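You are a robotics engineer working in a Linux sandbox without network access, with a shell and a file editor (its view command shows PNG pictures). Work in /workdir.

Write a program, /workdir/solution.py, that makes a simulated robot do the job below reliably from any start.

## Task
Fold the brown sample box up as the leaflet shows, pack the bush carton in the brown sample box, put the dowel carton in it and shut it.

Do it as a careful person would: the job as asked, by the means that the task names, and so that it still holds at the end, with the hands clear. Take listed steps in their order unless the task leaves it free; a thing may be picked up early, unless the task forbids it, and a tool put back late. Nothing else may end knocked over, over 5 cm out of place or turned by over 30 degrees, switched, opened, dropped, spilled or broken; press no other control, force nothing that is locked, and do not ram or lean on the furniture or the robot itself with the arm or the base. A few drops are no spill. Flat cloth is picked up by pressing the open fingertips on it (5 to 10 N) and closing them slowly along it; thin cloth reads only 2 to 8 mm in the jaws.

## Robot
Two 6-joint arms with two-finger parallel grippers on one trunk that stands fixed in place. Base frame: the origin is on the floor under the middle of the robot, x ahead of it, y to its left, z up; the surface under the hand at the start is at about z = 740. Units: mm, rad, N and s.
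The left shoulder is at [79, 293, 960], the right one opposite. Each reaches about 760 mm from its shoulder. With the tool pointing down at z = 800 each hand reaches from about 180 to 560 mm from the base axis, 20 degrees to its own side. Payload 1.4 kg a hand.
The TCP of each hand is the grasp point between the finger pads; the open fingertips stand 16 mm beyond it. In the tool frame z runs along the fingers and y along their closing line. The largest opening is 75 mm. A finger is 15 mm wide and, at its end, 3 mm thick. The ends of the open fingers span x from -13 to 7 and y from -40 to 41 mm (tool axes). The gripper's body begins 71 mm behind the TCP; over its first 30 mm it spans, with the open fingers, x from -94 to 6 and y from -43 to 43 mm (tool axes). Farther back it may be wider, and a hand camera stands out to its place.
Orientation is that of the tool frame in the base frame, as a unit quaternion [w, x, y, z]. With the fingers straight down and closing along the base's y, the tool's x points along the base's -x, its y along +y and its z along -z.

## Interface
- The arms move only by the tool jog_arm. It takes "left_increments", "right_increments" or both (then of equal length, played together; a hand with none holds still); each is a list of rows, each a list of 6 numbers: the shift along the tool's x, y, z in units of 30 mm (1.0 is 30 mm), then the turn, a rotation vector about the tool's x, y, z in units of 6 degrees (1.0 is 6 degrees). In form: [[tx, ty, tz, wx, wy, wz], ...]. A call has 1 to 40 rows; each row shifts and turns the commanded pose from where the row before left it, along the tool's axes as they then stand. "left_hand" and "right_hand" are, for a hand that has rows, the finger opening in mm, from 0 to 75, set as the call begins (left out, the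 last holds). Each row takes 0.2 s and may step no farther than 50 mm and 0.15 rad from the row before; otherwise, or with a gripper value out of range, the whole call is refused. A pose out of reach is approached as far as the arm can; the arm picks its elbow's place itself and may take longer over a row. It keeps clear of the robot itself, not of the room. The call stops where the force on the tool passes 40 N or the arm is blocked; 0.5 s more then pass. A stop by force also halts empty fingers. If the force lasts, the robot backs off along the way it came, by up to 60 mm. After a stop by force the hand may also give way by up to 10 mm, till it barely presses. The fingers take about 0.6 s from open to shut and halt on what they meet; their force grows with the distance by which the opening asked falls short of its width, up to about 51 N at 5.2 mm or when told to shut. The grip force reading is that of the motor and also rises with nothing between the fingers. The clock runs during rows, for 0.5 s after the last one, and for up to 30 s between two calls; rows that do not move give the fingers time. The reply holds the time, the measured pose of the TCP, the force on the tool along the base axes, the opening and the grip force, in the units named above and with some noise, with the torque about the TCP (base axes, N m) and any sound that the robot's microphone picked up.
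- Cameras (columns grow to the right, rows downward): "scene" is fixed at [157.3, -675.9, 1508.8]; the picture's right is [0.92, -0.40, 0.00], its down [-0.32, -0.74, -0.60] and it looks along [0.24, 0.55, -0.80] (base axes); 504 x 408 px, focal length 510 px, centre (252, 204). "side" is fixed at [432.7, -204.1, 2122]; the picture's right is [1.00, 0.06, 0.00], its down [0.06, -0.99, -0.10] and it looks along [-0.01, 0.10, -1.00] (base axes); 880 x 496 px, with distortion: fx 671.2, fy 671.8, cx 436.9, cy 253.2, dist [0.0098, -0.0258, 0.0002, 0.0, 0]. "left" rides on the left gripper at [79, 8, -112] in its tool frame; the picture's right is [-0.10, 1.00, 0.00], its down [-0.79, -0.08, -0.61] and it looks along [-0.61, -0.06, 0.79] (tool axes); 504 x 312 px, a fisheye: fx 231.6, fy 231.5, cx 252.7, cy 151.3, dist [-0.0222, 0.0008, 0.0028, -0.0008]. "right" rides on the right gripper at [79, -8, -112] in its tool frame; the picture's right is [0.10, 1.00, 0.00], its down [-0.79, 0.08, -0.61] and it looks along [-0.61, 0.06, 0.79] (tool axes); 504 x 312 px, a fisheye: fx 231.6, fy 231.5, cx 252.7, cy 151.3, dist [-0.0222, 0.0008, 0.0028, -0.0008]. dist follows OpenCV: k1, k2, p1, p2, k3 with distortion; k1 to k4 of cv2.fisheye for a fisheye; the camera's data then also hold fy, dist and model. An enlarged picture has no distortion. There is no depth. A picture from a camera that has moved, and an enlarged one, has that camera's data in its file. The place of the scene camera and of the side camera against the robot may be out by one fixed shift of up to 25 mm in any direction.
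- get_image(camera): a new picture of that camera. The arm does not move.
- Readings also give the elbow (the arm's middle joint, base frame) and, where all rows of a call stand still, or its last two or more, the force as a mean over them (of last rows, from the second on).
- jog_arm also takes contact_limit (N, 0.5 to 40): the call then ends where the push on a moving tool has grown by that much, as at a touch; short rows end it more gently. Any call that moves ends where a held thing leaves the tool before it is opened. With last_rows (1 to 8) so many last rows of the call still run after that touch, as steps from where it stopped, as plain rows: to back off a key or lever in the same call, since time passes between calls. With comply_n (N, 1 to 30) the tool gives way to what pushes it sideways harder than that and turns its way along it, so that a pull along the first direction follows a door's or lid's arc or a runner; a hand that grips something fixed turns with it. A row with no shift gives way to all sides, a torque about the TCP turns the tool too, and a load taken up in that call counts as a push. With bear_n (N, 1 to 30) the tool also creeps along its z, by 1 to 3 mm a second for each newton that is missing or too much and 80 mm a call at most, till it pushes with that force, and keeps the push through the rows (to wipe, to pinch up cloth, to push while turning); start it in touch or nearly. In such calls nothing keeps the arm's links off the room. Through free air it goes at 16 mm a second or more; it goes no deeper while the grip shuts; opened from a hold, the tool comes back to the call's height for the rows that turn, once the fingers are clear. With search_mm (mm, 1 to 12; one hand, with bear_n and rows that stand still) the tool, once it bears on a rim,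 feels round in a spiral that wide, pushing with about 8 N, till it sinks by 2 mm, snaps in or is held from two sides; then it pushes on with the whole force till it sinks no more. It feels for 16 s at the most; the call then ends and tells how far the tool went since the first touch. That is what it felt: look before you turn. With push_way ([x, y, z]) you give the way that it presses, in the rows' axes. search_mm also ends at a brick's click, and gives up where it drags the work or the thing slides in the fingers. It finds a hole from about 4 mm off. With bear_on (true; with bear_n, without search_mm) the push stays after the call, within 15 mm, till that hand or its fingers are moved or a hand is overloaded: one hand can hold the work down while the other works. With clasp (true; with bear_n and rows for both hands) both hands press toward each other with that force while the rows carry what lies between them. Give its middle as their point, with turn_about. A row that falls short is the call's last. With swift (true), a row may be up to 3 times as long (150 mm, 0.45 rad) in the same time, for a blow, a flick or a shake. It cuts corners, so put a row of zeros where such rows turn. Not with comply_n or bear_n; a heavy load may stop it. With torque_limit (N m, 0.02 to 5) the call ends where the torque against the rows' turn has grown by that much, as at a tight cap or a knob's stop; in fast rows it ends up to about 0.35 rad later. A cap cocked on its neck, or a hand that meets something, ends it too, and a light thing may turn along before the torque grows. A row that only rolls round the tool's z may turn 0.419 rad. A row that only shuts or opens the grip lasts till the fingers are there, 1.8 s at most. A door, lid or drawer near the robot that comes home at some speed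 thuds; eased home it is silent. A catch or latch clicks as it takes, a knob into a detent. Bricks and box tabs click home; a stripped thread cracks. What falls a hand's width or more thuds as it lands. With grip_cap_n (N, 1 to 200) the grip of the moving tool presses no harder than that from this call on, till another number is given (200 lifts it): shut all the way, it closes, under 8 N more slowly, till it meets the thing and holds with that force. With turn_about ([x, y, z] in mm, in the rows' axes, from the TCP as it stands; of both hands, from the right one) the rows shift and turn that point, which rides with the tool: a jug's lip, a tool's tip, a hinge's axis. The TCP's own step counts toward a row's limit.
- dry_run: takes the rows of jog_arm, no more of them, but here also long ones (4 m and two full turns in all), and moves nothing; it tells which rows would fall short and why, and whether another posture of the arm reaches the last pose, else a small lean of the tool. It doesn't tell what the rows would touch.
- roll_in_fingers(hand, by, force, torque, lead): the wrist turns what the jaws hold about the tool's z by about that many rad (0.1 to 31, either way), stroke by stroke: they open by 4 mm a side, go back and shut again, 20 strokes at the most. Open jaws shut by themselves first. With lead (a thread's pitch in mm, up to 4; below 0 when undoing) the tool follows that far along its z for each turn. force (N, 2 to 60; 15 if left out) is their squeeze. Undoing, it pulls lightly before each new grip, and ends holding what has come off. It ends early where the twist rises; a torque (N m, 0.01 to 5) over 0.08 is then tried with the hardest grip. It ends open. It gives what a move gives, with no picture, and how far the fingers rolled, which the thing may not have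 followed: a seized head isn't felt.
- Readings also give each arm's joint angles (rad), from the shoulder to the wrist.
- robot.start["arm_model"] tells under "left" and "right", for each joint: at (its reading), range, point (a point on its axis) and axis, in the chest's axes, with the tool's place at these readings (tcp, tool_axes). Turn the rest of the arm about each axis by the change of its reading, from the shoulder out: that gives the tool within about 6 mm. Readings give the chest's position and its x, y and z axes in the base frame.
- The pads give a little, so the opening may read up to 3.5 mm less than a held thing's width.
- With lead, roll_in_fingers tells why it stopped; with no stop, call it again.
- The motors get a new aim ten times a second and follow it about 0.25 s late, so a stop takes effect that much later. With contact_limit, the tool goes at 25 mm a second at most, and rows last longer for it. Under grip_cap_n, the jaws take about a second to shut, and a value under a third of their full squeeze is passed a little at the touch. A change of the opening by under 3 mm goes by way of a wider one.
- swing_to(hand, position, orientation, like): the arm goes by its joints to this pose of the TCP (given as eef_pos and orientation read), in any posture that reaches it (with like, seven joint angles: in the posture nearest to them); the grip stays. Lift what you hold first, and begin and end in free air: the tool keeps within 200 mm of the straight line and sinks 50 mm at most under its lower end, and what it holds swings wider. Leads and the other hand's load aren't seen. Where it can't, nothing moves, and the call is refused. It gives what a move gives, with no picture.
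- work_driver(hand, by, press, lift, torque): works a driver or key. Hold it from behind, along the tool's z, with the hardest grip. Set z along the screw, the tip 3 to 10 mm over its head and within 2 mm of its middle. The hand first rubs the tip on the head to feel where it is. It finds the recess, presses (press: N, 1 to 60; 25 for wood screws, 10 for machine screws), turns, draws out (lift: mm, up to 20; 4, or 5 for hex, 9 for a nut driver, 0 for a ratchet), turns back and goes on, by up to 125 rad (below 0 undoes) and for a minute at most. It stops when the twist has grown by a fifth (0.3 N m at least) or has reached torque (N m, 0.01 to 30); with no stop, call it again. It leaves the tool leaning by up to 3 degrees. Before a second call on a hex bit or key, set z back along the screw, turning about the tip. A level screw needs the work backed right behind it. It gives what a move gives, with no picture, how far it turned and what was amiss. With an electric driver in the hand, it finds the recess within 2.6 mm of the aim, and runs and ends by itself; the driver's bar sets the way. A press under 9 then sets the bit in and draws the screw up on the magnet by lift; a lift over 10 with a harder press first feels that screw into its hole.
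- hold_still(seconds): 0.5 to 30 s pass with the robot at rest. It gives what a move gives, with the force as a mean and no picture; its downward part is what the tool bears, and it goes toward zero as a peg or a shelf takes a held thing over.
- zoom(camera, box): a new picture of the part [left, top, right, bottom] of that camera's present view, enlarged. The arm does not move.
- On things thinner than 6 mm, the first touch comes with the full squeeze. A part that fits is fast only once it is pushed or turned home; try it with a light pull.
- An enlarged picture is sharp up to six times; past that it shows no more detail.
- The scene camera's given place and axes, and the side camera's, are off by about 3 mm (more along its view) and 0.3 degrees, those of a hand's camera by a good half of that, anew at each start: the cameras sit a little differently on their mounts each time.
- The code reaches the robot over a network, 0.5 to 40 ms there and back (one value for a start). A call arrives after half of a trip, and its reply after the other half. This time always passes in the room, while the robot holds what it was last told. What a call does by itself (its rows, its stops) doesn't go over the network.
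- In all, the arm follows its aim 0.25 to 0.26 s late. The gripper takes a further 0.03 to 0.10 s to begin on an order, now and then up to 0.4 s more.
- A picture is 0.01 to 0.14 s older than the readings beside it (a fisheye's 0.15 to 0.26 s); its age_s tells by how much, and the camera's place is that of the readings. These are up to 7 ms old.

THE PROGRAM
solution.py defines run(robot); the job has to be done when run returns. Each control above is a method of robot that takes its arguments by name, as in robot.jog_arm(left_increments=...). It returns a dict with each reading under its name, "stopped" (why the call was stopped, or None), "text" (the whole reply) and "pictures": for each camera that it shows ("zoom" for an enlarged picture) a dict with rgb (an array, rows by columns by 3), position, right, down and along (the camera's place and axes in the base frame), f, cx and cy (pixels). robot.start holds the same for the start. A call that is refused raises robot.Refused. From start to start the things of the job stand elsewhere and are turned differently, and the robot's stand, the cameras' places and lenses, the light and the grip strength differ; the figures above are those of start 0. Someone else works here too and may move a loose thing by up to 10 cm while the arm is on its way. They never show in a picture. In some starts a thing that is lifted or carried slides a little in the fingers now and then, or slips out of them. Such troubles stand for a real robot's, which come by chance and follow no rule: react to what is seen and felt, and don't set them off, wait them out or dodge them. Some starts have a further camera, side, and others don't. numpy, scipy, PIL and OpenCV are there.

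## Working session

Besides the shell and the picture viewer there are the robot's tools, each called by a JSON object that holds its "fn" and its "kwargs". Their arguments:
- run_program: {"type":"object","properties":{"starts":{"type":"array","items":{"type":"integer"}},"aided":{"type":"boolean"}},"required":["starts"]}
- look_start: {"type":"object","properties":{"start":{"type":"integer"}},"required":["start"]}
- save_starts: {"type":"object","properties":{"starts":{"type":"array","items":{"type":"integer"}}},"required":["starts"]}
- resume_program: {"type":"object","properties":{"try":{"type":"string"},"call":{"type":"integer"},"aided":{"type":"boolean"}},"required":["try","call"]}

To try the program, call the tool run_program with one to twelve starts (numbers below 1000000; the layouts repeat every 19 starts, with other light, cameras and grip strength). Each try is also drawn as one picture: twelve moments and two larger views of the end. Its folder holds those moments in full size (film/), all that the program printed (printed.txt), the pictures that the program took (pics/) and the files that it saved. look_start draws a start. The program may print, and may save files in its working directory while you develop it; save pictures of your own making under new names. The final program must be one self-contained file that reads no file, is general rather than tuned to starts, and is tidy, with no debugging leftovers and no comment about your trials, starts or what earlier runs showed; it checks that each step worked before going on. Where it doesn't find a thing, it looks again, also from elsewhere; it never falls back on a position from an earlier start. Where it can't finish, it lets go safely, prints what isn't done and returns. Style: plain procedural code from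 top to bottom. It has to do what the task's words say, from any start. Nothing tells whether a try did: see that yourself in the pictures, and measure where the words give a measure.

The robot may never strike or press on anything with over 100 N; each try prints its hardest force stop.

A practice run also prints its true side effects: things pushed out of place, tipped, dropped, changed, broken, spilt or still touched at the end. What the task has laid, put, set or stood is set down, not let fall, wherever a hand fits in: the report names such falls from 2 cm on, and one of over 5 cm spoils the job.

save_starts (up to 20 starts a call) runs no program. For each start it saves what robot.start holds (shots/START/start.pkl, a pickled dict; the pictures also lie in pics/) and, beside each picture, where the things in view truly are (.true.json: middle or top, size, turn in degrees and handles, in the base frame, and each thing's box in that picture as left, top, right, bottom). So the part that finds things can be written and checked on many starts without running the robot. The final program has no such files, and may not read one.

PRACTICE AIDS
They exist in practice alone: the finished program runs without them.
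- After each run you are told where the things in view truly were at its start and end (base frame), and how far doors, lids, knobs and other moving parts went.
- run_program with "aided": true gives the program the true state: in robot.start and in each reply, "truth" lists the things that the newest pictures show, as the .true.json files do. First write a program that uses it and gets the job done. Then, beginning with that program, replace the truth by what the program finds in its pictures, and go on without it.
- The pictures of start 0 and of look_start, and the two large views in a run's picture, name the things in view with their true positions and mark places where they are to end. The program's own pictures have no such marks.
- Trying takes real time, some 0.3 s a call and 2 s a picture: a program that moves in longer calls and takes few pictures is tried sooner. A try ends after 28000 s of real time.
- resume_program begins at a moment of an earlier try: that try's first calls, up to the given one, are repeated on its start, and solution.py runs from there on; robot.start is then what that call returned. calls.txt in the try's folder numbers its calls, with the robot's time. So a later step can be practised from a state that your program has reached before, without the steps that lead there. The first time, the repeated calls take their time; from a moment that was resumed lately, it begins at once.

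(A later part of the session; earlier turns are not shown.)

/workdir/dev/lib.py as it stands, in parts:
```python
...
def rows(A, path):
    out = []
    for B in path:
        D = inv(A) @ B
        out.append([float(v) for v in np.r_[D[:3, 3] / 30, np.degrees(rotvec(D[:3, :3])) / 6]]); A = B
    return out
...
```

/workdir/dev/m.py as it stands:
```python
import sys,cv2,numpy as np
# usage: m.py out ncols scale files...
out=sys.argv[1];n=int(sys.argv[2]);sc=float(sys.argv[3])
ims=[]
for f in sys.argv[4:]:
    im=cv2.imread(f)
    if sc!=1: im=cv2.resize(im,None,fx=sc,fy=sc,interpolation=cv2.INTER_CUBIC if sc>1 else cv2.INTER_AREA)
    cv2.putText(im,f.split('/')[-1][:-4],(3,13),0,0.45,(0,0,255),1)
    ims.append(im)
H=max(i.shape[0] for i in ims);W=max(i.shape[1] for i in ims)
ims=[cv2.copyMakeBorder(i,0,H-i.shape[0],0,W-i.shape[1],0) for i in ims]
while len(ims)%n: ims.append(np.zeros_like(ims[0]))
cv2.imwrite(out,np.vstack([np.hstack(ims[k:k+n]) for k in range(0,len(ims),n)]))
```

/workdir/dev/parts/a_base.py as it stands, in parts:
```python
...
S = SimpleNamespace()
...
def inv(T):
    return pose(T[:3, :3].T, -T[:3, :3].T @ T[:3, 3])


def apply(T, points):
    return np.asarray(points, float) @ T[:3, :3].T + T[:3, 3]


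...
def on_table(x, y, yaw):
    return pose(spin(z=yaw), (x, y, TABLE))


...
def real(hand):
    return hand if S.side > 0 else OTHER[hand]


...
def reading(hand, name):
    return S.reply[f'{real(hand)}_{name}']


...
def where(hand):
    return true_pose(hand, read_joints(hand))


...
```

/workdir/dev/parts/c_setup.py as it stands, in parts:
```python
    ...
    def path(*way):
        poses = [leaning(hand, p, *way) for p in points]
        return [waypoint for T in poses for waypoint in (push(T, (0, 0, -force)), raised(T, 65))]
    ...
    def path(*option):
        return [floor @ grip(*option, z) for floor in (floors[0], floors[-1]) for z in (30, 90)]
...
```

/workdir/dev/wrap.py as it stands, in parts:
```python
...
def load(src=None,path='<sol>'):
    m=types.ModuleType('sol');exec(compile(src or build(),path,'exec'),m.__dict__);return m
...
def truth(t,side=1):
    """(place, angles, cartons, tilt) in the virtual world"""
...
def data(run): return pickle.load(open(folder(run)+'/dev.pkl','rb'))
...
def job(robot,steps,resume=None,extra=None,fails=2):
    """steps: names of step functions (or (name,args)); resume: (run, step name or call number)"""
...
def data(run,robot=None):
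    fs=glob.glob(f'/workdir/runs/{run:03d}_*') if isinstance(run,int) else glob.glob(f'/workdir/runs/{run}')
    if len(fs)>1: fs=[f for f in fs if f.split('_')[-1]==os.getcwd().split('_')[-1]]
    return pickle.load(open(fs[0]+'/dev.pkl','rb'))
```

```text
truly, at the end (base frame, mm): brown sample box middle [376.0, -13.0, 741.0], turned 177.0 degrees; bush carton middle [410.0, -13.0, 751.0], turned 87.0 degrees; brown sample box inside top [376.0, -15.0, 743.0], turned 177.0 degrees; dowel carton middle [342.0, -10.0, 751.0], turned 86.0 degrees; brown sample box right front ear middle [318.0, 63.0, 769.0], turned to 89.6 degrees (shut 90.0, open 0.0); brown sample box wall top middle [380.0, 60.0, 797.0], turned to 80.9 degrees (shut 90.0, open 0.0); brown sample box front wall middle [381.0, 63.0, 769.0], turned to 89.6 degrees (shut 90.0, open 0.0); brown sample box inner wall middle [380.0, 56.0, 770.0], turned to 98.2 degrees (shut 90.0, open 0.0); brown sample box lid flap middle [380.0, 53.0, 767.0], turned to 87.3 degrees (shut 90.0, open 0.0); brown sample box left front ear middle [443.0, 57.0, 769.0], turned to 89.6 degrees (shut 90.0, open 0.0); brown sample box right back ear middle [310.0, -83.0, 769.0], turned to 89.6 degrees (shut 90.0, open 0.0); brown sample box back wall middle [372.0, -90.0, 769.0], turned to 89.7 degrees (shut 90.0, open 0.0); brown sample box right side middle [285.0, -8.0, 769.0], turned to 89.5 degrees (shut 90.0, open 0.0); brown sample box right lid wing middle [289.0, -11.0, 772.0], turned to 89.5 degrees (shut 90.0, open 0.0); brown sample box lid middle [376.0, -19.0, 793.0], turned to 92.9 degrees (shut 90.0, open 0.0); brown sample box left back ear middle [435.0, -90.0, 769.0], turned to 89.6 degrees (shut 90.0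, open 0.0)
truly, parts that move: brown sample box right side turns from 90 (shut) to 0 (open) degrees: -0 at the start, -0 to 139.3 on the way, 89.5 at the end; brown sample box right front ear turns from 90 (shut) to 0 (open) degrees: -0 at the start, -6.7 to 138.4 on the way, 89.6 at the end; brown sample box front wall turns from 90 (shut) to 0 (open) degrees: -0 at the start, -2.1 to 90.8 on the way, 89.6 at the end; brown sample box right back ear turns from 90 (shut) to 0 (open) degrees: 0 at the start, -6.7 to 152.1 on the way, 89.6 at the end; brown sample box back wall turns from 90 (shut) to 0 (open) degrees: -0 at the start, -1.5 to 90.5 on the way, 89.7 at the end; brown sample box wall top turns from 90 (shut) to 0 (open) degrees: -0 at the start, -4.3 to 82.4 on the way, 80.9 at the end; brown sample box inner wall turns from 90 (shut) to 0 (open) degrees: -0 at the start, -0 to 122.9 on the way, 98.2 at the end; brown sample box left side turns from 90 (shut) to 0 (open) degrees: -0 at the start, -0 to 143.2 on the way, 89.6 at the end
The box is folded, packed and shut.

start 129: the program ran to its end; ended at 1448 s after 831 calls; force stops 0; side effects: none; picture: runs/096_start129/film.png
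truly, at the start (base frame, mm): brown sample box middle [425.0, -182.0, 741.0], turned -12.0 degrees; bush carton middle [401.0, 164.0, 748.0], turned 53.0 degrees; brown sample box inside top [425.0, -181.0, 743.0], turned -12.0 degrees; dowel carton middle [608.0, 138.0, 748.0], turned -26.0 degrees; brown sample box left front ear middle [287.0, -258.0, 741.0], turned to -0.0 degrees (shut 90.0, open 0.0); brown sample box left side middle [308.0, -158.0, 741.0], turned to -0.0 degrees (shut 90.0, open 0.0); brown sample box front wall middle [403.0, -284.0, 741.0], turned to -0.0 degrees (shut 90.0, open 0.0); brown sample box wall top middle [397.0, -314.0, 741.0], turned to -0.0 degrees (shut 90.0, open 0.0); brown sample box inner wall middle [391.0, -344.0, 741.0], turned to -0.0 degrees (shut 90.0, open 0.0); brown sample box left back ear middle [330.0, -57.0, 741.0], turned to 0.0 degrees (shut 90.0, open 0.0); brown sample box back wall middle [446.0, -80.0, 741.0], turned to -0.0 degrees (shut 90.0, open 0.0); brown sample box right front ear middle [520.0, -307.0, 741.0], turned to -0.0 degrees (shut 90.0, open 0.0); brown sample box right side middle [541.0, -207.0, 741.0], turned to -0.0 degrees (shut 90.0, open 0.0); brown sample box right back ear middle [562.0, -107.0, 741.0], turned to 0.0 degrees (shut 90.0, open 0.0); brown sample box left lid wing middle [362.0, 42.0, 741.0], turned to 0.0 degrees (shut 90.0, open 0.0); brown sample box lid middle [467.0, 17.0, 741.0], turned to 0.0 degrees (shut 90.0, open 0.0)
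truly, at the end (base frame, mm): brown sample box middle [379.0, 12.0, 741.0], turned 3.0 degrees; bush carton middle [413.0, 9.0, 751.0], turned 93.0 degrees; brown sample box inside top [379.0, 14.0, 743.0], turned 3.0 degrees; dowel carton middle [344.0, 6.0, 751.0], turned -87.0 degrees; brown sample box left front ear middle [320.0, -64.0, 769.0], turned to 89.6 degrees (shut 90.0, open 0.0); brown sample box wall top middle [382.0, -61.0, 797.0], turned to 79.0 degrees (shut 90.0, open 0.0); brown sample box front wall middle [383.0, -64.0, 769.0], turned to 89.6 degrees (shut 90.0, open 0.0); brown sample box inner wall middle [382.0, -57.0, 771.0], turned to 100.2 degrees (shut 90.0, open 0.0); brown sample box lid flap middle [382.0, -53.0, 767.0], turned to 86.2 degrees (shut 90.0, open 0.0); brown sample box right front ear middle [445.0, -58.0, 769.0], turned to 89.6 degrees (shut 90.0, open 0.0); brown sample box left back ear middle [313.0, 83.0, 769.0], turned to 89.5 degrees (shut 90.0, open 0.0); brown sample box back wall middle [375.0, 89.0, 769.0], turned to 88.8 degrees (shut 90.0, open 0.0); brown sample box left side middle [287.0, 8.0, 769.0], turned to 89.6 degrees (shut 90.0, open 0.0); brown sample box left lid wing middle [292.0, 12.0, 772.0], turned to 90.8 degrees (shut 90.0, open 0.0); brown sample box lid middle [378.0, 19.0, 793.0], turned to 93.8 degrees (shut 90.0, open 0.0); brown sample box right back ear middle [437.0, 88.0, 769.0], turned to 90.3 degrees (shut 90.0, open 0.0)
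truly, parts that move: brown sample box left front ear turns from 90 (shut) to 0 (open) degrees: -0 at the start, -4.7 to 137.5 on the way, 89.6 at the end; brown sample box left side turns from 90 (shut) to 0 (open) degrees: -0 at the start, -0 to 136.9 on the way, 89.6 at the end; brown sample box front wall turns from 90 (shut) to 0 (open) degrees: -0 at the start, -0.3 to 91.8 on the way, 89.6 at the end; brown sample box wall top turns from 90 (shut) to 0 (open) degrees: -0 at the start, -0.8 to 80.2 on the way, 79 at the end; brown sample box inner wall turns from 90 (shut) to 0 (open) degrees: -0 at the start, -0.2 to 122.9 on the way, 100.2 at the end; brown sample box left back ear turns from 90 (shut) to 0 (open) degrees: 0 at the start, -4.7 to 152.7 on the way, 89.5 at the end; brown sample box back wall turns from 90 (shut) to 0 (open) degrees: -0 at the start, -1.4 to 90.5 on the way, 88.8 at the end; brown sample box right front ear turns from 90 (shut) to 0 (open) degrees: -0 at the start, -6.4 to 137.2 on the way, 89.6 at the end
The box is folded, packed and shut.
```

View /workdir/runs/096_start131/film.png

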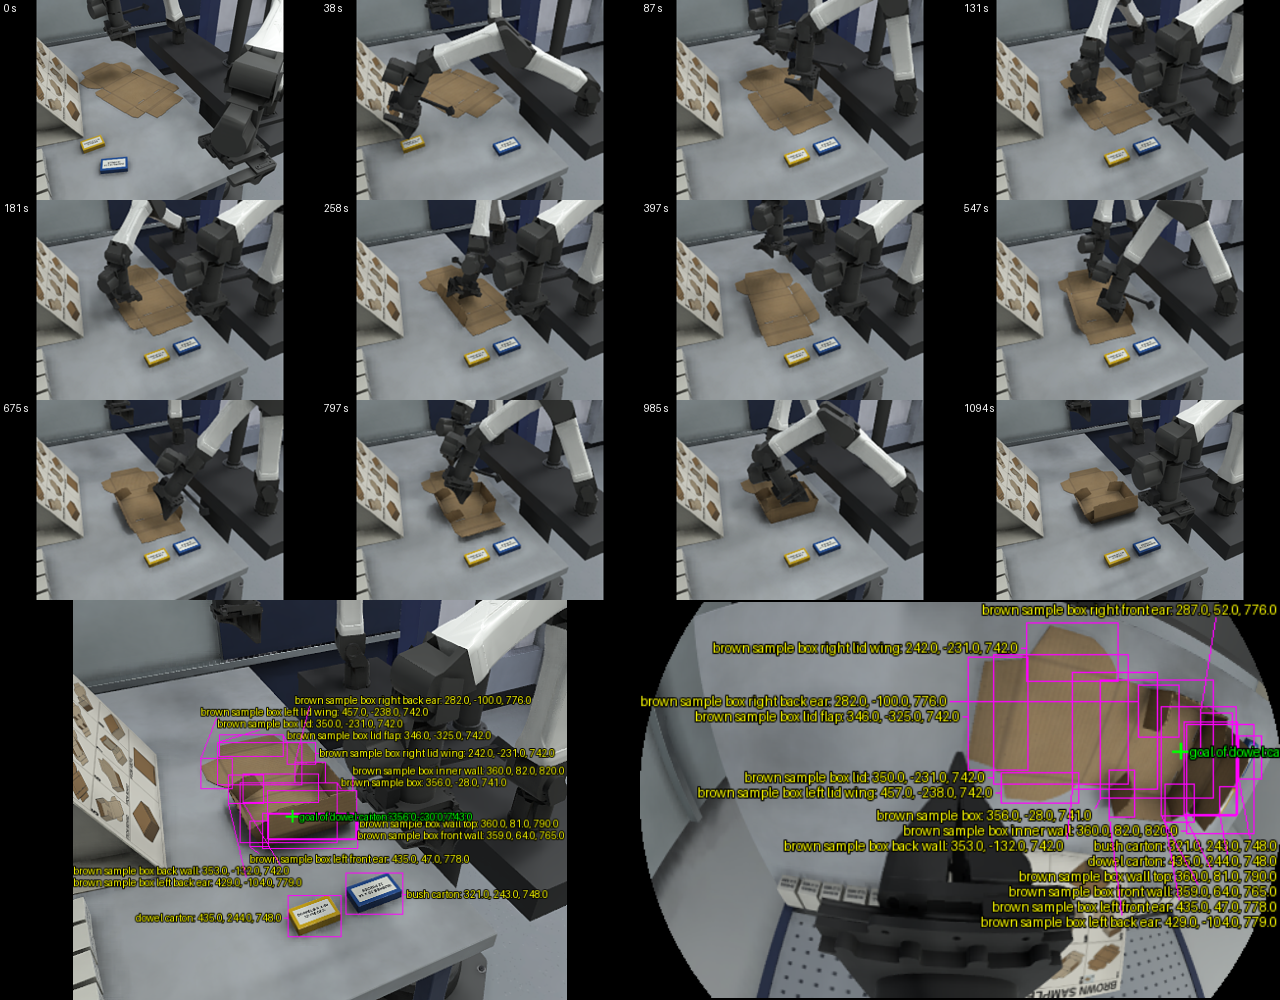

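```bash
cd /workdir; ls runs/096_start123/pics/*.png | tail -22 | xargs -n1 basename | tr '\n' ' '; python3 dev/m.py /tmp/a.png 4 0.75 $(ls runs/096_start123/pics/*.png | tail -12)
```

```text
000_left.png 000_right.png 000_scene.png 000_side.png 002_left.png 003_right.png 005_left.png 006_right.png 009_left.png 010_right.png 012_left.png 013_right.png 017_left.png 029_left.png 033_left.png 045_right.png 057_right.png 068_right.png 080_right.png 092_right.png 103_right.png 
```

View /tmp/a.png

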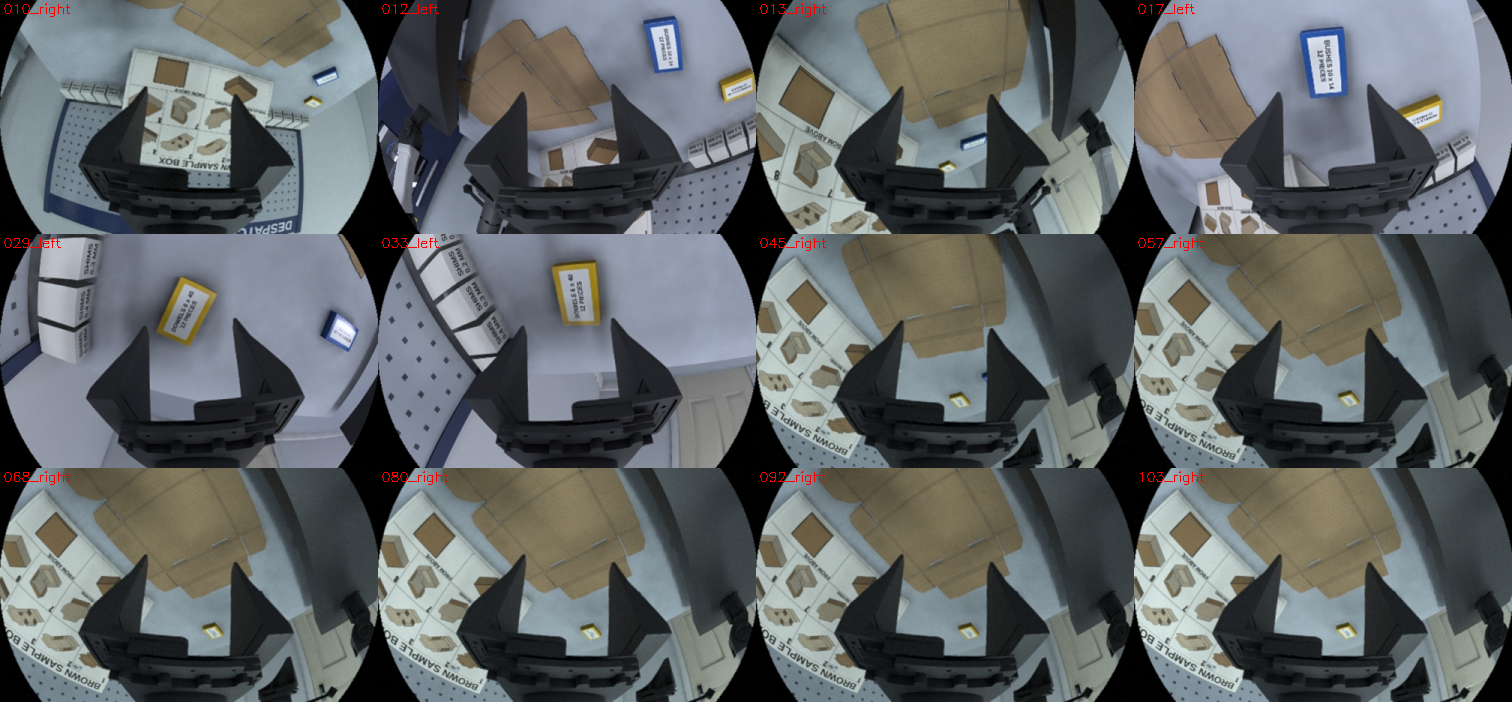

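```bash
cd /workdir; cat > solution.py <<'E'
import sys; sys.path.insert(0,'/workdir/dev')
import wrap
def run(robot):
    wrap.job(robot,['find_blank','park_cartons','lay_out_blank','fold_sides','fold_ears','fold_front'],fails=12)
E
```

```text
(no output)
```

{"fn": "run_program", "kwargs": {"starts": [123,131], "aided": true}}

```text
start 123: the program ran to its end; ended at 122 s after 79 calls; force stops 0; side effects: none; picture: runs/097_start123/film.png
truly, at the start (base frame, mm): brown sample box middle [319.0, -74.0, 741.0], turned 158.0 degrees; bush carton middle [435.0, 225.0, 748.0], turned -29.0 degrees; brown sample box inside top [318.0, -76.0, 743.0], turned 158.0 degrees; dowel carton middle [587.0, 306.0, 748.0], turned -99.0 degrees; brown sample box right side middle [209.0, -30.0, 741.0], turned to -0.0 degrees (shut 90.0, open 0.0); brown sample box back wall middle [280.0, -171.0, 741.0], turned to -0.0 degrees (shut 90.0, open 0.0); brown sample box right back ear middle [170.0, -125.0, 741.0], turned to 0.0 degrees (shut 90.0, open 0.0); brown sample box front wall middle [358.0, 22.0, 741.0], turned to -0.0 degrees (shut 90.0, open 0.0); brown sample box right front ear middle [247.0, 65.0, 741.0], turned to -0.0 degrees (shut 90.0, open 0.0); brown sample box left side middle [429.0, -119.0, 741.0], turned to -0.0 degrees (shut 90.0, open 0.0); brown sample box lid middle [242.0, -263.0, 741.0], turned to -0.0 degrees (shut 90.0, open 0.0); brown sample box wall top middle [370.0, 51.0, 741.0], turned to -0.0 degrees (shut 90.0, open 0.0); brown sample box left back ear middle [391.0, -214.0, 741.0], turned to 0.0 degrees (shut 90.0, open 0.0); brown sample box right lid wing middle [141.0, -225.0, 741.0], turned to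 0.0 degrees (shut 90.0, open 0.0); brown sample box inner wall middle [381.0, 79.0, 741.0], turned to -0.0 degrees (shut 90.0, open 0.0); brown sample box left front ear middle [468.0, -24.0, 741.0], turned to -0.0 degrees (shut 90.0, open 0.0)
truly, at the end (base frame, mm): brown sample box middle [341.0, -42.0, 742.0], turned 175.0 degrees; bush carton middle [324.0, 248.0, 748.0], turned 0.0 degrees; brown sample box inside top [341.0, -44.0, 743.0], turned 175.0 degrees; dowel carton middle [489.0, 304.0, 748.0], turned -99.0 degrees; brown sample box right side middle [222.0, -32.0, 742.0], turned to 0.0 degrees (shut 90.0, open 0.0); brown sample box back wall middle [332.0, -146.0, 742.0], turned to 0.0 degrees (shut 90.0, open 0.0); brown sample box right back ear middle [214.0, -134.0, 742.0], turned to 0.0 degrees (shut 90.0, open 0.0); brown sample box front wall middle [350.0, 62.0, 742.0], turned to -0.0 degrees (shut 90.0, open 0.0); brown sample box right front ear middle [231.0, 70.0, 742.0], turned to 0.0 degrees (shut 90.0, open 0.0); brown sample box left side middle [460.0, -52.0, 742.0], turned to 0.0 degrees (shut 90.0, open 0.0); brown sample box lid middle [324.0, -245.0, 741.0], turned to 0.0 degrees (shut 90.0, open 0.0); brown sample box wall top middle [352.0, 92.0, 742.0], turned to 0.8 degrees (shut 90.0, open 0.0); brown sample box right lid wing middle [216.0, -239.0, 742.0], turned to 0.3 degrees (shut 90.0, open 0.0); brown sample box left back ear middle [451.0, -155.0, 742.0], turned to 0.0 degrees (shut 90.0, open 0.0); brown sample box inner wall middle [355.0, 123.0, 742.0], turned to -0.0 degrees (shut 90.0, open 0.0); brown sample box left front ear middle [468.0, 50.0, 742.0], turned to 0.0 degrees (shut 90.0, open 0.0)
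truly, parts that move: brown sample box right side turns from 90 (shut) to 0 (open) degrees: -0 at the start, -0 to -0 on the way, 0 at the end; brown sample box back wall turns from 90 (shut) to 0 (open) degrees: -0 at the start, -0 to -0 on the way, 0 at the end; brown sample box right back ear turns from 90 (shut) to 0 (open) degrees: 0 at the start, 0 to 0 on the way, 0 at the end; brown sample box front wall turns from 90 (shut) to 0 (open) degrees: -0 at the start, -0.1 to -0 on the way, -0 at the end; brown sample box right front ear turns from 90 (shut) to 0 (open) degrees: -0 at the start, -0 to -0 on the way, 0 at the end; brown sample box left side turns from 90 (shut) to 0 (open) degrees: -0 at the start, -0 to -0 on the way, 0 at the end; brown sample box lid turns from 90 (shut) to 0 (open) degrees: -0 at the start, -0 to -0 on the way, 0 at the end; brown sample box wall top turns from 90 (shut) to 0 (open) degrees: -0 at the start, -0 to 0.8 on the way, 0.8 at the end
== find_blank True call 12 t9 [319 -74 158]
== park_cartons True call 31 t38 [319 -74 158]
== lay_out_blank False call 79 t122 [341 -42 175]
wall 98 near side:0 far side:0 near front ear:0 far front ear:0 near back ear:0 far back ear:0 front:-0 top:1 inner:-0 back:0 lid:0 near wing:0

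start 131: the program ran to its end; ended at 1047 s after 607 calls; force stops 10, the hardest at 51 N; side effects: none; picture: runs/097_start131/film.png
truly, at the start (base frame, mm): brown sample box middle [346.0, -152.0, 741.0], turned -156.0 degrees; bush carton middle [570.0, 213.0, 748.0], turned -19.0 degrees; brown sample box inside top [346.0, -153.0, 743.0], turned -156.0 degrees; dowel carton middle [610.0, 92.0, 748.0], turned -178.0 degrees; brown sample box back wall middle [388.0, -247.0, 741.0], turned to -0.0 degrees (shut 90.0, open 0.0); brown sample box right back ear middle [279.0, -294.0, 741.0], turned to 0.0 degrees (shut 90.0, open 0.0); brown sample box right side middle [237.0, -200.0, 741.0], turned to -0.0 degrees (shut 90.0, open 0.0); brown sample box lid middle [428.0, -337.0, 741.0], turned to 0.0 degrees (shut 90.0, open 0.0); brown sample box left back ear middle [496.0, -197.0, 741.0], turned to 0.0 degrees (shut 90.0, open 0.0); brown sample box right lid wing middle [331.0, -384.0, 741.0], turned to 0.0 degrees (shut 90.0, open 0.0); brown sample box front wall middle [303.0, -56.0, 741.0], turned to -0.0 degrees (shut 90.0, open 0.0); brown sample box left side middle [455.0, -103.0, 741.0], turned to -0.0 degrees (shut 90.0, open 0.0); brown sample box right front ear middle [195.0, -106.0, 741.0], turned to -0.0 degrees (shut 90.0, open 0.0); brown sample box wall top middle [291.0, -28.0, 741.0], turned to -0.0 degrees (shut 90.0, open 0.0); brown sample box left lid wing middle [528.0, -297.0, 741.0], turned to 0.0 degrees (shut 90.0, open 0.0); brown sample box left front ear middle [413.0, -9.0, 741.0], turned to -0.0 degrees (shut 90.0, open 0.0)
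truly, at the end (base frame, mm): brown sample box middle [370.0, -37.0, 741.0], turned 173.0 degrees; bush carton middle [323.0, 246.0, 748.0], turned 0.0 degrees; brown sample box inside top [370.0, -38.0, 743.0], turned 173.0 degrees; dowel carton middle [436.0, 247.0, 748.0], turned -179.0 degrees; brown sample box wall top middle [379.0, 36.0, 797.0], turned to 80.3 degrees (shut 90.0, open 0.0); brown sample box front wall middle [379.0, 39.0, 769.0], turned to 89.6 degrees (shut 90.0, open 0.0); brown sample box inner wall middle [379.0, 32.0, 771.0], turned to 98.8 degrees (shut 90.0, open 0.0); brown sample box right front ear middle [317.0, 44.0, 770.0], turned to 89.6 degrees (shut 90.0, open 0.0); brown sample box left front ear middle [441.0, 28.0, 770.0], turned to 89.6 degrees (shut 90.0, open 0.0); brown sample box right side middle [279.0, -25.0, 769.0], turned to 88.9 degrees (shut 90.0, open 0.0); brown sample box left side middle [461.0, -48.0, 769.0], turned to 88.9 degrees (shut 90.0, open 0.0); brown sample box right back ear middle [298.0, -102.0, 770.0], turned to 88.3 degrees (shut 90.0, open 0.0); brown sample box left back ear middle [423.0, -119.0, 770.0], turned to 85.5 degrees (shut 90.0, open 0.0); brown sample box back wall middle [357.0, -140.0, 742.0], turned to 0.1 degrees (shut 90.0, open 0.0); brown sample box lid flap middle [333.0, -332.0, 742.0], turned to 0.4 degrees (shut 90.0, open 0.0); brown sample box lid middle [344.0, -238.0, 742.0], turned to -0.1 degrees (shut 90.0, open 0.0)
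truly, parts that move: brown sample box back wall turns from 90 (shut) to 0 (open) degrees: -0 at the start, -0.8 to 1.4 on the way, 0.1 at the end; brown sample box right back ear turns from 90 (shut) to 0 (open) degrees: 0 at the start, -4.4 to 150.8 on the way, 88.3 at the end; brown sample box right side turns from 90 (shut) to 0 (open) degrees: -0 at the start, -0 to 136.8 on the way, 88.9 at the end; brown sample box lid turns from 90 (shut) to 0 (open) degrees: 0 at the start, -0.3 to 0.7 on the way, -0.1 at the end; brown sample box left back ear turns from 90 (shut) to 0 (open) degrees: 0 at the start, -12.3 to 147.1 on the way, 85.5 at the end; brown sample box right lid wing turns from 90 (shut) to 0 (open) degrees: 0 at the start, 0 to 0.3 on the way, 0.2 at the end; brown sample box front wall turns from 90 (shut) to 0 (open) degrees: -0 at the start, -2.4 to 92.8 on the way, 89.6 at the end; brown sample box left side turns from 90 (shut) to 0 (open) degrees: -0 at the start, -0 to 140.6 on the way, 88.9 at the end
; the commanded pose is now the measured one
lift: stopped in row 2 (right hand): the force on the tool passed its limit at 46 N (the readings are from after the stop); the commanded pose is now the measured one
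  [330] ['carry', 'pinch_side'] stopped in row 3 (right hand): the force on the tool passed its limit at 40 N (the readings are from after the stop); the commanded pose is now the measured one
carry: stopped in row 3 (right hand): the force on the tool passed its limit at 40 N (the readings are from after the stop); the commanded pose is now the measured one
  [332] ['attempt', 'retreat'] stopped in row 3 (right hand): the force on the tool passed its limit at 40 N (the readings are from after the stop); the commanded pose is now the measured one
could not draw back: stopped in row 3 (right hand): the force on the tool passed its limit at 40 N (the readings are from after the stop); the commanded pose is now the measured one
  [333] ['attempt', 'retreat'] stopped in row 4 (right hand): the force on the tool passed its limit at 40 N (the readings are from after the stop); the commanded pose is now the measured one
could not draw back: stopped in row 4 (right hand): the force on the tool passed its limit at 40 N (the readings are from after the stop); the commanded pose is now the measured one
  [390] ['attempt', 'bend'] stopped in row 11 (right hand): the force on the tool passed its limit at 40 N (the readings are from after the stop); the commanded pose is now the measured one
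bend: stopped in row 11 (right hand): the force on the tool passed its limit at 40 N (the readings are from after the stop); the commanded pose is now the measured one
glance: the right hand cannot reach its goal
  [396] ['attempt', 'retreat'] right hand out of reach, approached as far as the arm can: row 1 (row 1: joint 4 at its end (1 is at the shoulder); short by 22.0 mm and 0.0 rad)
could not draw back: a row fell short
  [398] ['attempt', 'retreat'] right hand out of reach, approached as far as the arm can: row 2 (row 2: joint 4 at its end (1 is at the shoulder); short by 12.0 mm and 0.0 rad)
could not draw back: a row fell short
== fold_sides True call 462 t729 [432 -29 173]
== fold_ears True call 568 t952 [370 -36 173]
  [600] ['roll_front', 'lock_front'] heard: click, click
== fold_front True call 607 t1047 [370 -37 173]
wall 685 near side:89 far side:89 near front ear:90 far front ear:90 near back ear:88 far back ear:86 front:90 top:80 inner:99 back:0 lid:-0 flap:0
```

```bash
cd /workdir; cp dev/keep/solution_096.py solution.py; cat runs/097_start123/notes.txt | cut -c1-120 | head -14; echo; cat runs/097_start131/notes.txt | cut -c1-140
```

```text
15 t14 carton bush l True [437 229 151] [1.9 4.1 0.3]
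25 t29 carton dowel l True [584 312  81] [-3.3  6.  -0.2]
34 t42 look r  [317 -72 157]  d[-2.5  2.4 -0.5]   
43 t60 look r  [335 -44 172]  d[-3.   1.3 -0.4]   
52 t76 look r  [336 -41 173]  d[-3.5  3.  -0.4]   
61 t91 look r  [337 -41 173]  d[-2.9  2.3 -0.8]   
70 t107 look r  [337 -41 174]  d[-3.1  2.  -0.5]   
79 t122 look r  [338 -40 175]  d[-2.7  2.1 -0.6]   

15 t16 carton bush l True [571 222 -18] [1.5 8.5 0.6]
25 t31 carton dowel l True [612  96   2] [ 1.7  3.6 -0.3]
34 t44 carton dowel l True [463 153   2] [-0.5  7.6 -0.3]
44 t58 look r  [ 345 -147  203]  d[-0.4  4.8 -0.7]   
53 t77 look r  [326 -50 185]  d[-3.1  8.5 -0.5]   
74 t102 look r  [327 -51 185]  d[-1.9  7.4 -0.4] fside 0/0  
89 t131 look r  [327 -52 184]  d[ 0.1  6.1 -0.9] fside 1/0  
103 t158 look r  [316 -55 184]  d[-1.4  6.5 -0.6] fside 0/0  
112 t180 look r  [330 -37 181]  d[-5.4  8.9 -0.3]   
115 t184 look r  [335 -41 181]  d[-0.3  5.2  0. ] fside 3/0  
131 t205 look r  [333 -39 181]  d[0.6 7.8 0.3] fside 16/16  
151 t233 look r  [333 -37 182]  d[ 0.9 10.3  0.7] fside 24/25  
169 t258 look r  [333 -40 182]  d[0.4 8.7 0.4] fside 39/39  
  choose way_across r (-15, -10, -1) -1
179 t282 look r  [333 -41 182]  d[ 0.1  4.2 -0.5] fside 84/83  
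190 t304 look r  [381 -23 176]  d[-5.   6.5 -0.3]   
  choose way_across r (-15, 40, 1) 1
193 t308 look r  [380 -25 176]  d[-5.4  4.6 -0.1] nside 7/0  
  choose way_across r (-15, 40, 1) -2
  choose way_across r (-15, 40, 1) 1
206 t325 look r  [383 -26 176]  d[-4.8  4.1 -0.1] nside 7/0  
  choose way_across r (-15, 40, 1) 1
  choose way_across r (-15, 40, 1) 3
223 t348 look r  [411 -11 174]  d[-3.7  3.4 -0.1] nside 15/17  
233 t365 look r  [390 -14 175]  d[-4.2  6.8 -0.2]   
236 t368 look r  [389 -16 175]  d[-5.2  4.3  0.1] nside 16/17  
255 t393 look r  [424   2 165]  d[-6.2  2.6  0.1] nside 17/16  
264 t411 look r  [404 -16 171]  d[-4.3  6.4 -0.2]   
284 t442 look r  [410 -18 174]  d[-4.4  6.  -0.3] fside 84/66  
294 t458 look r  [392 -25 174]  d[-5.4  6.2 -0.1]   
297 t462 look r  [392 -26 174]  d[-5.4  4.8  0.1] nside 16/16  
315 t486 look r  [439  -7 169]  d[-5.   1.9 -0.1] nside 23/24  
324 t504 look r  [404 -17 172]  d[-3.4  5.8 -0.4]   
337 t528 look r  [412 -15 173]  d[-4.1  5.9 -0.4] nside 23/24 fside 66/66  
346 t544 look r  [404 -22 173]  d[-1.9  5.  -0.6]   
  choose pinch_side l ('far side', -30, -25, -1) -106
356 t565 look r  [419 -20 176]  d[-4.5  6.4 -0.1] nside 23/24 fside 66/66  
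365 t581 look r  [398 -25 175]  d[-3.9  6.6 -0.3]   
368 t585 look r  [398 -24 175]  d[-3.6  7.4 -0.3] nside 24/24  
386 t610 look r  [399 -24 175]  d[-3.7  7.2 -0.2] nside 32/32  
401 t630 look r  [419 -29 175]  d[-5.6  3.8 -0.3] nside 62/62  
412 t646 look r  [392 -24 175]  d[-4.3  3.8 -0.6]   
415 t650 look r  [392 -21 176]  d[-4.6  6.8 -0. ] nside 62/62  
425 t672 look r  [394 -19 175]  d[-3.5  4.1 -0.3] nside 76/76  
444 t701 look r  [411 -21 175]  d[-4.3  6.6 -0.1] nside 79/80  
462 t729 look r  [429 -23 173]  d[-3.3  5.6 -0.4] nside 82/81  
472 t745 look r  [371 -27 177]  d[-3.6  4.8 -0.3]   
475 t748 look r  [375 -27 177]  d[-0.2  4.4 -0.1] nside 81/81 fside 68/67 nbear 0/-1 fbear -2/-1  
489 t786 look r  [375 -27 177]  d[ 0.   4.4 -0.2] nside 80/79 fside 69/67 nbear 92/89 fbear -2/-1  
502 t820 look r  [363 -30 173]  d[-2.6  5.8  0.3] nside 80/79 fside 77/77 nbear 93/89 fbear 91/86  
505 t826 look l  [364 -31 173]  d[-1.4  5.4  0.2] nbear 93/89 fbear 91/86 inne 0/0  
521 t849 look l  [364 -31 173]  d[-2.   5.9  0.1] nbear 93/89 fbear 91/86 inne 16/16  
537 t871 look l  [364 -30 173]  d[-1.3  6.4 -0. ] nbear 93/88 fbear 91/86 inne 27/28  
540 t875 look l  [364 -31 173]  d[-1.5  4.7 -0.4] nside 78/79 fside 77/77 nfear -0/-1 ffear -1/-1 nbear 93/88 fbear 91/86  
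554 t918 look l  [362 -31 173]  d[-1.9  5.  -0.2] nside 81/nan fside 77/nan nfear 82/80 ffear -2/-1 nbear 93/88 fbear 91/86  
568 t952 look l  [367 -32 173]  d[-2.8  3.7 -0.3] nside 81/80 fside 83/nan nfear 82/80 ffear 82/81 nbear 93/88  
607 t1047 look l  [368 -31 173]  d[-1.8  5.5 -0.2] nbear 93/88 fbear 91/86 fron 88/90  
```

```bash
cd /workdir; cat > /tmp/dr.py <<'E'
import sys;sys.path.insert(0,'/workdir/dev');import wrap,numpy as np,copy
np.set_printoptions(suppress=True,linewidth=200,precision=0)
m=wrap.load();S=m.S
d=wrap.data(sys.argv[1])
for e in d['log']:
    if int(sys.argv[2])<=e['n']<=int(sys.argv[3]) and 'slide' in e['stack']:
        r=e['r'];h=d['hist'][e['n']];vars(S).update(h);S.reply=r;p,an,c,t=wrap.truth(r.get('truth'),S.side)
        print(e['n'],p,*[f"| {k[0]} tip {m.apply(m.where(k),m.TIP)} goal {m.apply(S.goal[k][0],m.TIP)} w {S.goal[k][1][:3]} F {np.array(m.reading(k,'force'))}" for k in m.HANDS])
print({k:np.round(v[:9],3).tolist() for k,v in S.error.items()})
E
python3 /tmp/dr.py 097_start123 35 60
```

```text
35 [319. -74. 158.] | l tip [362.  36. 798.] goal [361.  34. 797.] w [0. 0. 0.] F [-4.  4.  1.] | r tip [ 229. -282.  797.] goal [ 228. -284.  797.] w [0. 0. 0.] F [-0.  0.  0.]
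36 [319. -74. 158.] | l tip [361.  36. 748.] goal [361.  34. 742.] w [ 0.  0. -8.] F [ 0.  1. 11.] | r tip [ 235. -280.  742.] goal [ 228. -284.  742.] w [ 0.  0. -8.] F [3. 0. 8.]
37 [339. -46. 172.] | l tip [348.  79. 747.] goal [333.  91. 742.] w [-1.  3. -8.] F [ 4. -5.  7.] | r tip [ 350. -253.  742.] goal [ 357. -253.  742.] w [ 3.  1. -8.] F [-9. -1.  8.]
38 [339. -46. 172.] | l tip [346.  80. 747.] goal [333.  91. 742.] w [-2.  2. -8.] F [ 2. -2.  7.] | r tip [ 351. -252.  742.] goal [ 357. -253.  742.] w [ 3.  1. -8.] F [-4. -3.  7.]
39 [339. -46. 172.] | l tip [345.  80. 747.] goal [333.  91. 742.] w [-2.  2. -8.] F [ 3. -3.  8.] | r tip [ 352. -252.  743.] goal [ 357. -253.  742.] w [ 3.  1. -8.] F [-6. -1.  6.]
40 [338. -45. 172.] | l tip [330.  93. 809.] goal [333.  91. 812.] w [0. 0. 0.] F [-0.  0. -1.] | r tip [ 355. -253.  809.] goal [ 357. -253.  812.] w [0. 0. 0.] F [ 0.  0. -2.]
44 [338. -45. 172.] | l tip [350.  72. 798.] goal [351.  70. 797.] w [0. 0. 0.] F [-0.  0.  1.] | r tip [ 305. -270.  797.] goal [ 304. -271.  797.] w [0. 0. 0.] F [-3.  1.  0.]
45 [338. -45. 172.] | l tip [351.  73. 747.] goal [351.  70. 742.] w [ 0.  0. -8.] F [-2.  1. 12.] | r tip [ 297. -272.  741.] goal [ 304. -271.  742.] w [ 0.  0. -8.] F [-2.  0. 11.]
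46 [338. -45. 172.] | l tip [345.  75. 747.] goal [330.  83. 742.] w [-3.  2. -8.] F [ 5. -3.  7.] | r tip [ 300. -271.  741.] goal [ 344. -262.  742.] w [ 3.  1. -8.] F [-12.  -0.  23.]
47 [338. -45. 172.] | l tip [345.  75. 747.] goal [330.  83. 742.] w [-3.  2. -8.] F [ 5. -2.  9.] | r tip [ 300. -271.  741.] goal [ 344. -262.  742.] w [ 3.  1. -8.] F [-12.   2.  25.]
48 [338. -45. 172.] | l tip [345.  75. 747.] goal [330.  83. 742.] w [-3.  2. -8.] F [ 5. -2.  9.] | r tip [ 300. -271.  741.] goal [ 344. -262.  742.] w [ 3.  1. -8.] F [-12.   2.  24.]
49 [339. -44. 173.] | l tip [330.  86. 809.] goal [330.  83. 812.] w [0. 0. 0.] F [ 1. -0. -3.] | r tip [ 343. -262.  810.] goal [ 344. -262.  812.] w [0. 0. 0.] F [ 0.  1. -2.]
53 [339. -44. 173.] | l tip [349.  74. 798.] goal [350.  73. 797.] w [0. 0. 0.] F [-1.  1. -0.] | r tip [ 306. -267.  796.] goal [ 306. -269.  797.] w [0. 0. 0.] F [ 4.  4. -2.]
54 [339. -44. 173.] | l tip [348.  74. 747.] goal [350.  73. 742.] w [ 0.  0. -8.] F [-4.  2. 11.] | r tip [ 300. -269.  741.] goal [ 306. -269.  742.] w [ 0.  0. -8.] F [-2.  0. 13.]
55 [339. -44. 173.] | l tip [345.  76. 747.] goal [330.  82. 742.] w [-3.  1. -8.] F [ 6. -4.  9.] | r tip [ 302. -269.  741.] goal [ 344. -263.  742.] w [ 3.  1. -8.] F [-12.   2.  26.]
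56 [339. -44. 173.] | l tip [345.  76. 747.] goal [330.  82. 742.] w [-3.  1. -8.] F [ 6. -2. 10.] | r tip [ 302. -269.  741.] goal [ 344. -263.  742.] w [ 3.  1. -8.] F [-12.   4.  24.]
57 [339. -44. 173.] | l tip [345.  76. 747.] goal [330.  82. 742.] w [-3.  1. -8.] F [ 4. -2.  8.] | r tip [ 302. -269.  741.] goal [ 344. -263.  742.] w [ 3.  1. -8.] F [-11.   4.  25.]
58 [340. -43. 174.] | l tip [329.  85. 809.] goal [330.  82. 812.] w [0. 0. 0.] F [ 0. -0. -2.] | r tip [ 342. -263.  808.] goal [ 344. -263.  812.] w [0. 0. 0.] F [-0. -1. -2.]
{'left': [0.003, -0.0, -0.008, -0.038, -0.001, -0.025, -11.642, 3.52, 1.598], 'right': [-0.001, -0.004, -0.006, 0.019, 0.011, -0.059, 1.498, 3.773, -2.395]}
```

```bash
cd /workdir; cat > /tmp/tipz.py <<'E'
import sys;sys.path.insert(0,'/workdir/dev');import wrap,numpy as np,copy,glob,pickle
np.set_printoptions(suppress=True,linewidth=200,precision=1)
m=wrap.load();S=m.S
for f in [f for p in sys.argv[1:] for f in sorted(glob.glob(f'/workdir/runs/{p}/dev.pkl'))]:
    d=pickle.load(open(f,'rb'));out={'left':[],'right':[]};k=0;last=None
    for e in d['log']:
        if 'lift' in e['stack'] and e['name']=='jog_arm':
            k+=1
            if k==4:
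                h=d['hist'][e['n']];vars(S).update(h);S.reply=e['r'];hand=m.real('right' if 'right_increments' in e['args'] else 'left')
                w=m.reading(hand,'width');z=m.apply(m.where(hand),[(0,w/2,16),(0,-w/2,16)])[:,2]-740
                out[hand].append(np.sort(z))
        elif 'lift' not in e['stack']: k=0
    if out['right']: print(f.split('/')[-2],'R',np.array(out['right']).min(1).mean().round(1),np.array(out['right'])[:4].ravel(),'L',np.array(out['left'])[:1].ravel(),'err',np.round(S.error['right'][:6],2).tolist(),S.error['right'][6:9])
E
python3 /tmp/tipz.py '097_start131' '095_*' '093_*' '074_start17' '088_start74'
```

```text
097_start131 R 0.1 [-0.7  2.9 -0.6  2.2 -0.7  2.1 -0.9  2.1] L [-2.   0.4] err [-0.0, -0.0, 0.0, 0.11, -0.03, 0.02] [24.1 -1.8 -5.8]
095_start115 R -2.4 [-1.   1.8 -1.2  1.5 -1.9  0.4 -2.   0.5] L [-3.1 -0.7] err [0.01, -0.01, -0.01, -0.0, 0.03, 0.04] [-5.7 -3.1 -4. ]
095_start116 R 1.3 [1.5 4.1 1.4 4.4 3.3 6.  3.1 5.6] L [-3.7 -1.5] err [-0.01, -0.0, -0.01, -0.07, -0.03, 0.07] [-20.4  -9.7  -0.1]
093_start100 R -1.3 [-0.2  2.8 -0.1  2.7  0.1  2.6  0.1  2.3] L [-3.3 -1.1] err [0.01, -0.0, -0.01, 0.05, 0.02, -0.01] [ 8.   2.6 -4.7]
093_start101 R -0.4 [0.7 3.3 0.9 3.6 1.4 3.8 1.2 3.6] L [-1.9  0.6] err [-0.0, 0.0, -0.0, 0.02, 0.0, -0.01] [ 4.   2.5 -1.2]
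093_start102 R -1.9 [-0.8  1.9 -0.7  1.8 -0.6  2.7 -1.1  1.3] L [-4.  -1.9] err [0.0, -0.01, -0.01, -0.01, -0.01, 0.04] [-4.9 -7.1 -3. ]
093_start103 R -1.4 [-1.8  0.9 -1.5  1.  -1.4  1.4 -1.3  1.4] L [-3.2 -0.7] err [0.02, -0.01, -0.01, -0.03, 0.06, -0.02] [-12.9   0.3  -2.7]
093_start104 R -2.2 [-1.3  1.4 -1.7  1.4 -1.6  1.2 -1.   1.4] L [-1.9  0.6] err [0.0, -0.0, -0.01, 0.02, 0.01, -0.06] [ 0.2  2.8 -3.4]
093_start105 R -3.2 [-3.3  0.1 -3.5 -0.2 -1.3  0.9 -2.5 -0.5] L [-4.6 -2.2] err [0.0, -0.01, -0.0, 0.08, -0.01, -0.03] [15.7 -1.2 -7.9]
093_start106 R -1.6 [-1.   2.1 -0.9  1.9 -1.2  1.6  0.7  3. ] L [-3.6 -1.2] err [0.01, -0.01, -0.01, -0.04, -0.02, 0.03] [-12.8 -10.   -1.9]
093_start95 R -1.3 [-0.9  2.1 -1.2  2.1 -0.4  1.7 -0.2  2. ] L [-2.3  0.2] err [0.01, -0.0, -0.02, 0.07, 0.03, -0.01] [ 7.8  1.6 -6.9]
093_start96 R -1.5 [-1.1  1.9 -0.5  2.5 -0.7  2.4 -1.2  1.4] L [-4.5 -2.2] err [0.01, -0.01, -0.01, -0.0, 0.03, 0.05] [-6.3 -3.4 -2.9]
093_start97 R 0.3 [1.2 3.6 0.8 3.3 1.1 3.7 2.4 5. ] L [-4.  -1.8] err [-0.01, -0.0, -0.01, -0.07, -0.03, 0.08] [-20.5  -9.8  -1.3]
093_start98 R -0.5 [0.5 3.2 0.5 3.1 0.2 3.1 1.5 3.7] L [-4.8 -2.6] err [0.0, -0.0, -0.01, 0.01, 0.03, 0.06] [-3.  -2.7 -2.5]
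093_start99 R -0.1 [1.1 4.2 0.8 3.9 1.  4.1 3.3 5.6] L [-2.7 -0.5] err [0.0, -0.01, -0.01, -0.02, 0.0, 0.04] [-7.4 -4.1 -1.5]
074_start17 R -4.5 [-4.9 -1.9 -5.  -1.4 -4.8 -1.5 -3.4 -0.5] L [-2.   0.6] err [-0.01, -0.0, 0.0, 0.12, -0.03, 0.01] [24.2 -0.1 -9. ]
088_start74 R -2.7 [-3.4 -0.5 -3.   0.5 -3.2  0.2 -0.6  1.5] L [-3.2 -0.8] err [-0.01, -0.01, -0.0, 0.12, -0.03, 0.02] [25.  -0.9 -8.5]
```

```bash
cd /workdir; cat > /tmp/dr2.py <<'E'
import sys;sys.path.insert(0,'/workdir/dev');import wrap,numpy as np,glob,pickle,collections
m=wrap.load();S=m.S;rows=[]
for f in sorted(glob.glob('/workdir/runs/*/dev.pkl')):
    if int(f.split('/')[-2][:3])<80 or '095_start112' in f: continue
    try: d=pickle.load(open(f,'rb'))
    except EOFError: continue
    L=[e for e in d['log'] if 'drag' in e['stack'] and 'slide' in e['stack'] and 'travel' not in e['stack']]
    groups=[]
    for e in L:
        if groups and groups[-1][-1]['n']==e['n']-1: groups[-1].append(e)
        else: groups.append([e])
    for g in groups:
        if len(g)<3: continue
        for real in ('left','right'):
            if real+'_increments' not in g[0]['args']: continue
            def st(e):
                vars(S).update(d['hist'][e['n']]);S.reply=e['r'];h=m.real(real);p=wrap.truth(e['r'].get('truth'),S.side)[0]
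                return h,m.apply(m.where(h),m.TIP),S.goal[h][0],p
            h,a,Ta,pa=st(g[0]);_,b,Tb,pb=st(g[-2])
            if pa is None or pb is None: continue
            want=(m.apply(Tb,m.TIP)-m.apply(Ta,m.TIP))[:2];n=np.linalg.norm(want)
            if n<20: continue
            out=(a-S.arm[h].points[0])[:2];out/=np.linalg.norm(out)
            lean=np.degrees(np.arcsin(Ta[:2,2]@out))
            card=m.apply(m.on_table(*pb)@m.inv(m.on_table(*pa)),a)-a
            rows.append((round(lean/5)*5,want@out/n,n,(b-a)[:2]@want/n**2,card[:2]@want/n**2,g[-2]['r'][real+'_force'][2]))
R=np.array(rows)
for lean in sorted(set(R[:,0])):
    for name,sel in (('out',R[:,1]>0.5),('side',abs(R[:,1])<=0.5),('in',R[:,1]<-0.5)):
        r=R[(R[:,0]==lean)&sel]
        if len(r): print(f'lean {lean:.0f} {name:4s} n {len(r):3d} tip share med {np.median(r[:,3]):.2f} min {r[:,3].min():.2f} | card share med {np.median(r[:,4]):.2f} p10 {np.percentile(r[:,4],10):.2f} | Fz med {np.median(r[:,5]):.0f} max {r[:,5].max():.0f}')
E
python3 /tmp/dr2.py
```

```text
lean -15 out  n   4 tip share med 0.91 min 0.90 | card share med 0.64 p10 0.59 | Fz med 7 max 7
lean -15 side n   2 tip share med 1.01 min 1.01 | card share med 0.84 p10 0.83 | Fz med 8 max 8
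lean 0 side n   9 tip share med 0.98 min 0.92 | card share med 0.76 p10 0.70 | Fz med 9 max 10
lean 15 out  n   9 tip share med 0.08 min 0.06 | card share med 0.00 p10 -0.00 | Fz med 19 max 25
lean 15 side n  34 tip share med 0.86 min 0.47 | card share med 0.66 p10 0.50 | Fz med 9 max 13
lean 15 in   n 136 tip share med 0.92 min 0.15 | card share med 0.69 p10 0.28 | Fz med 7 max 11
```

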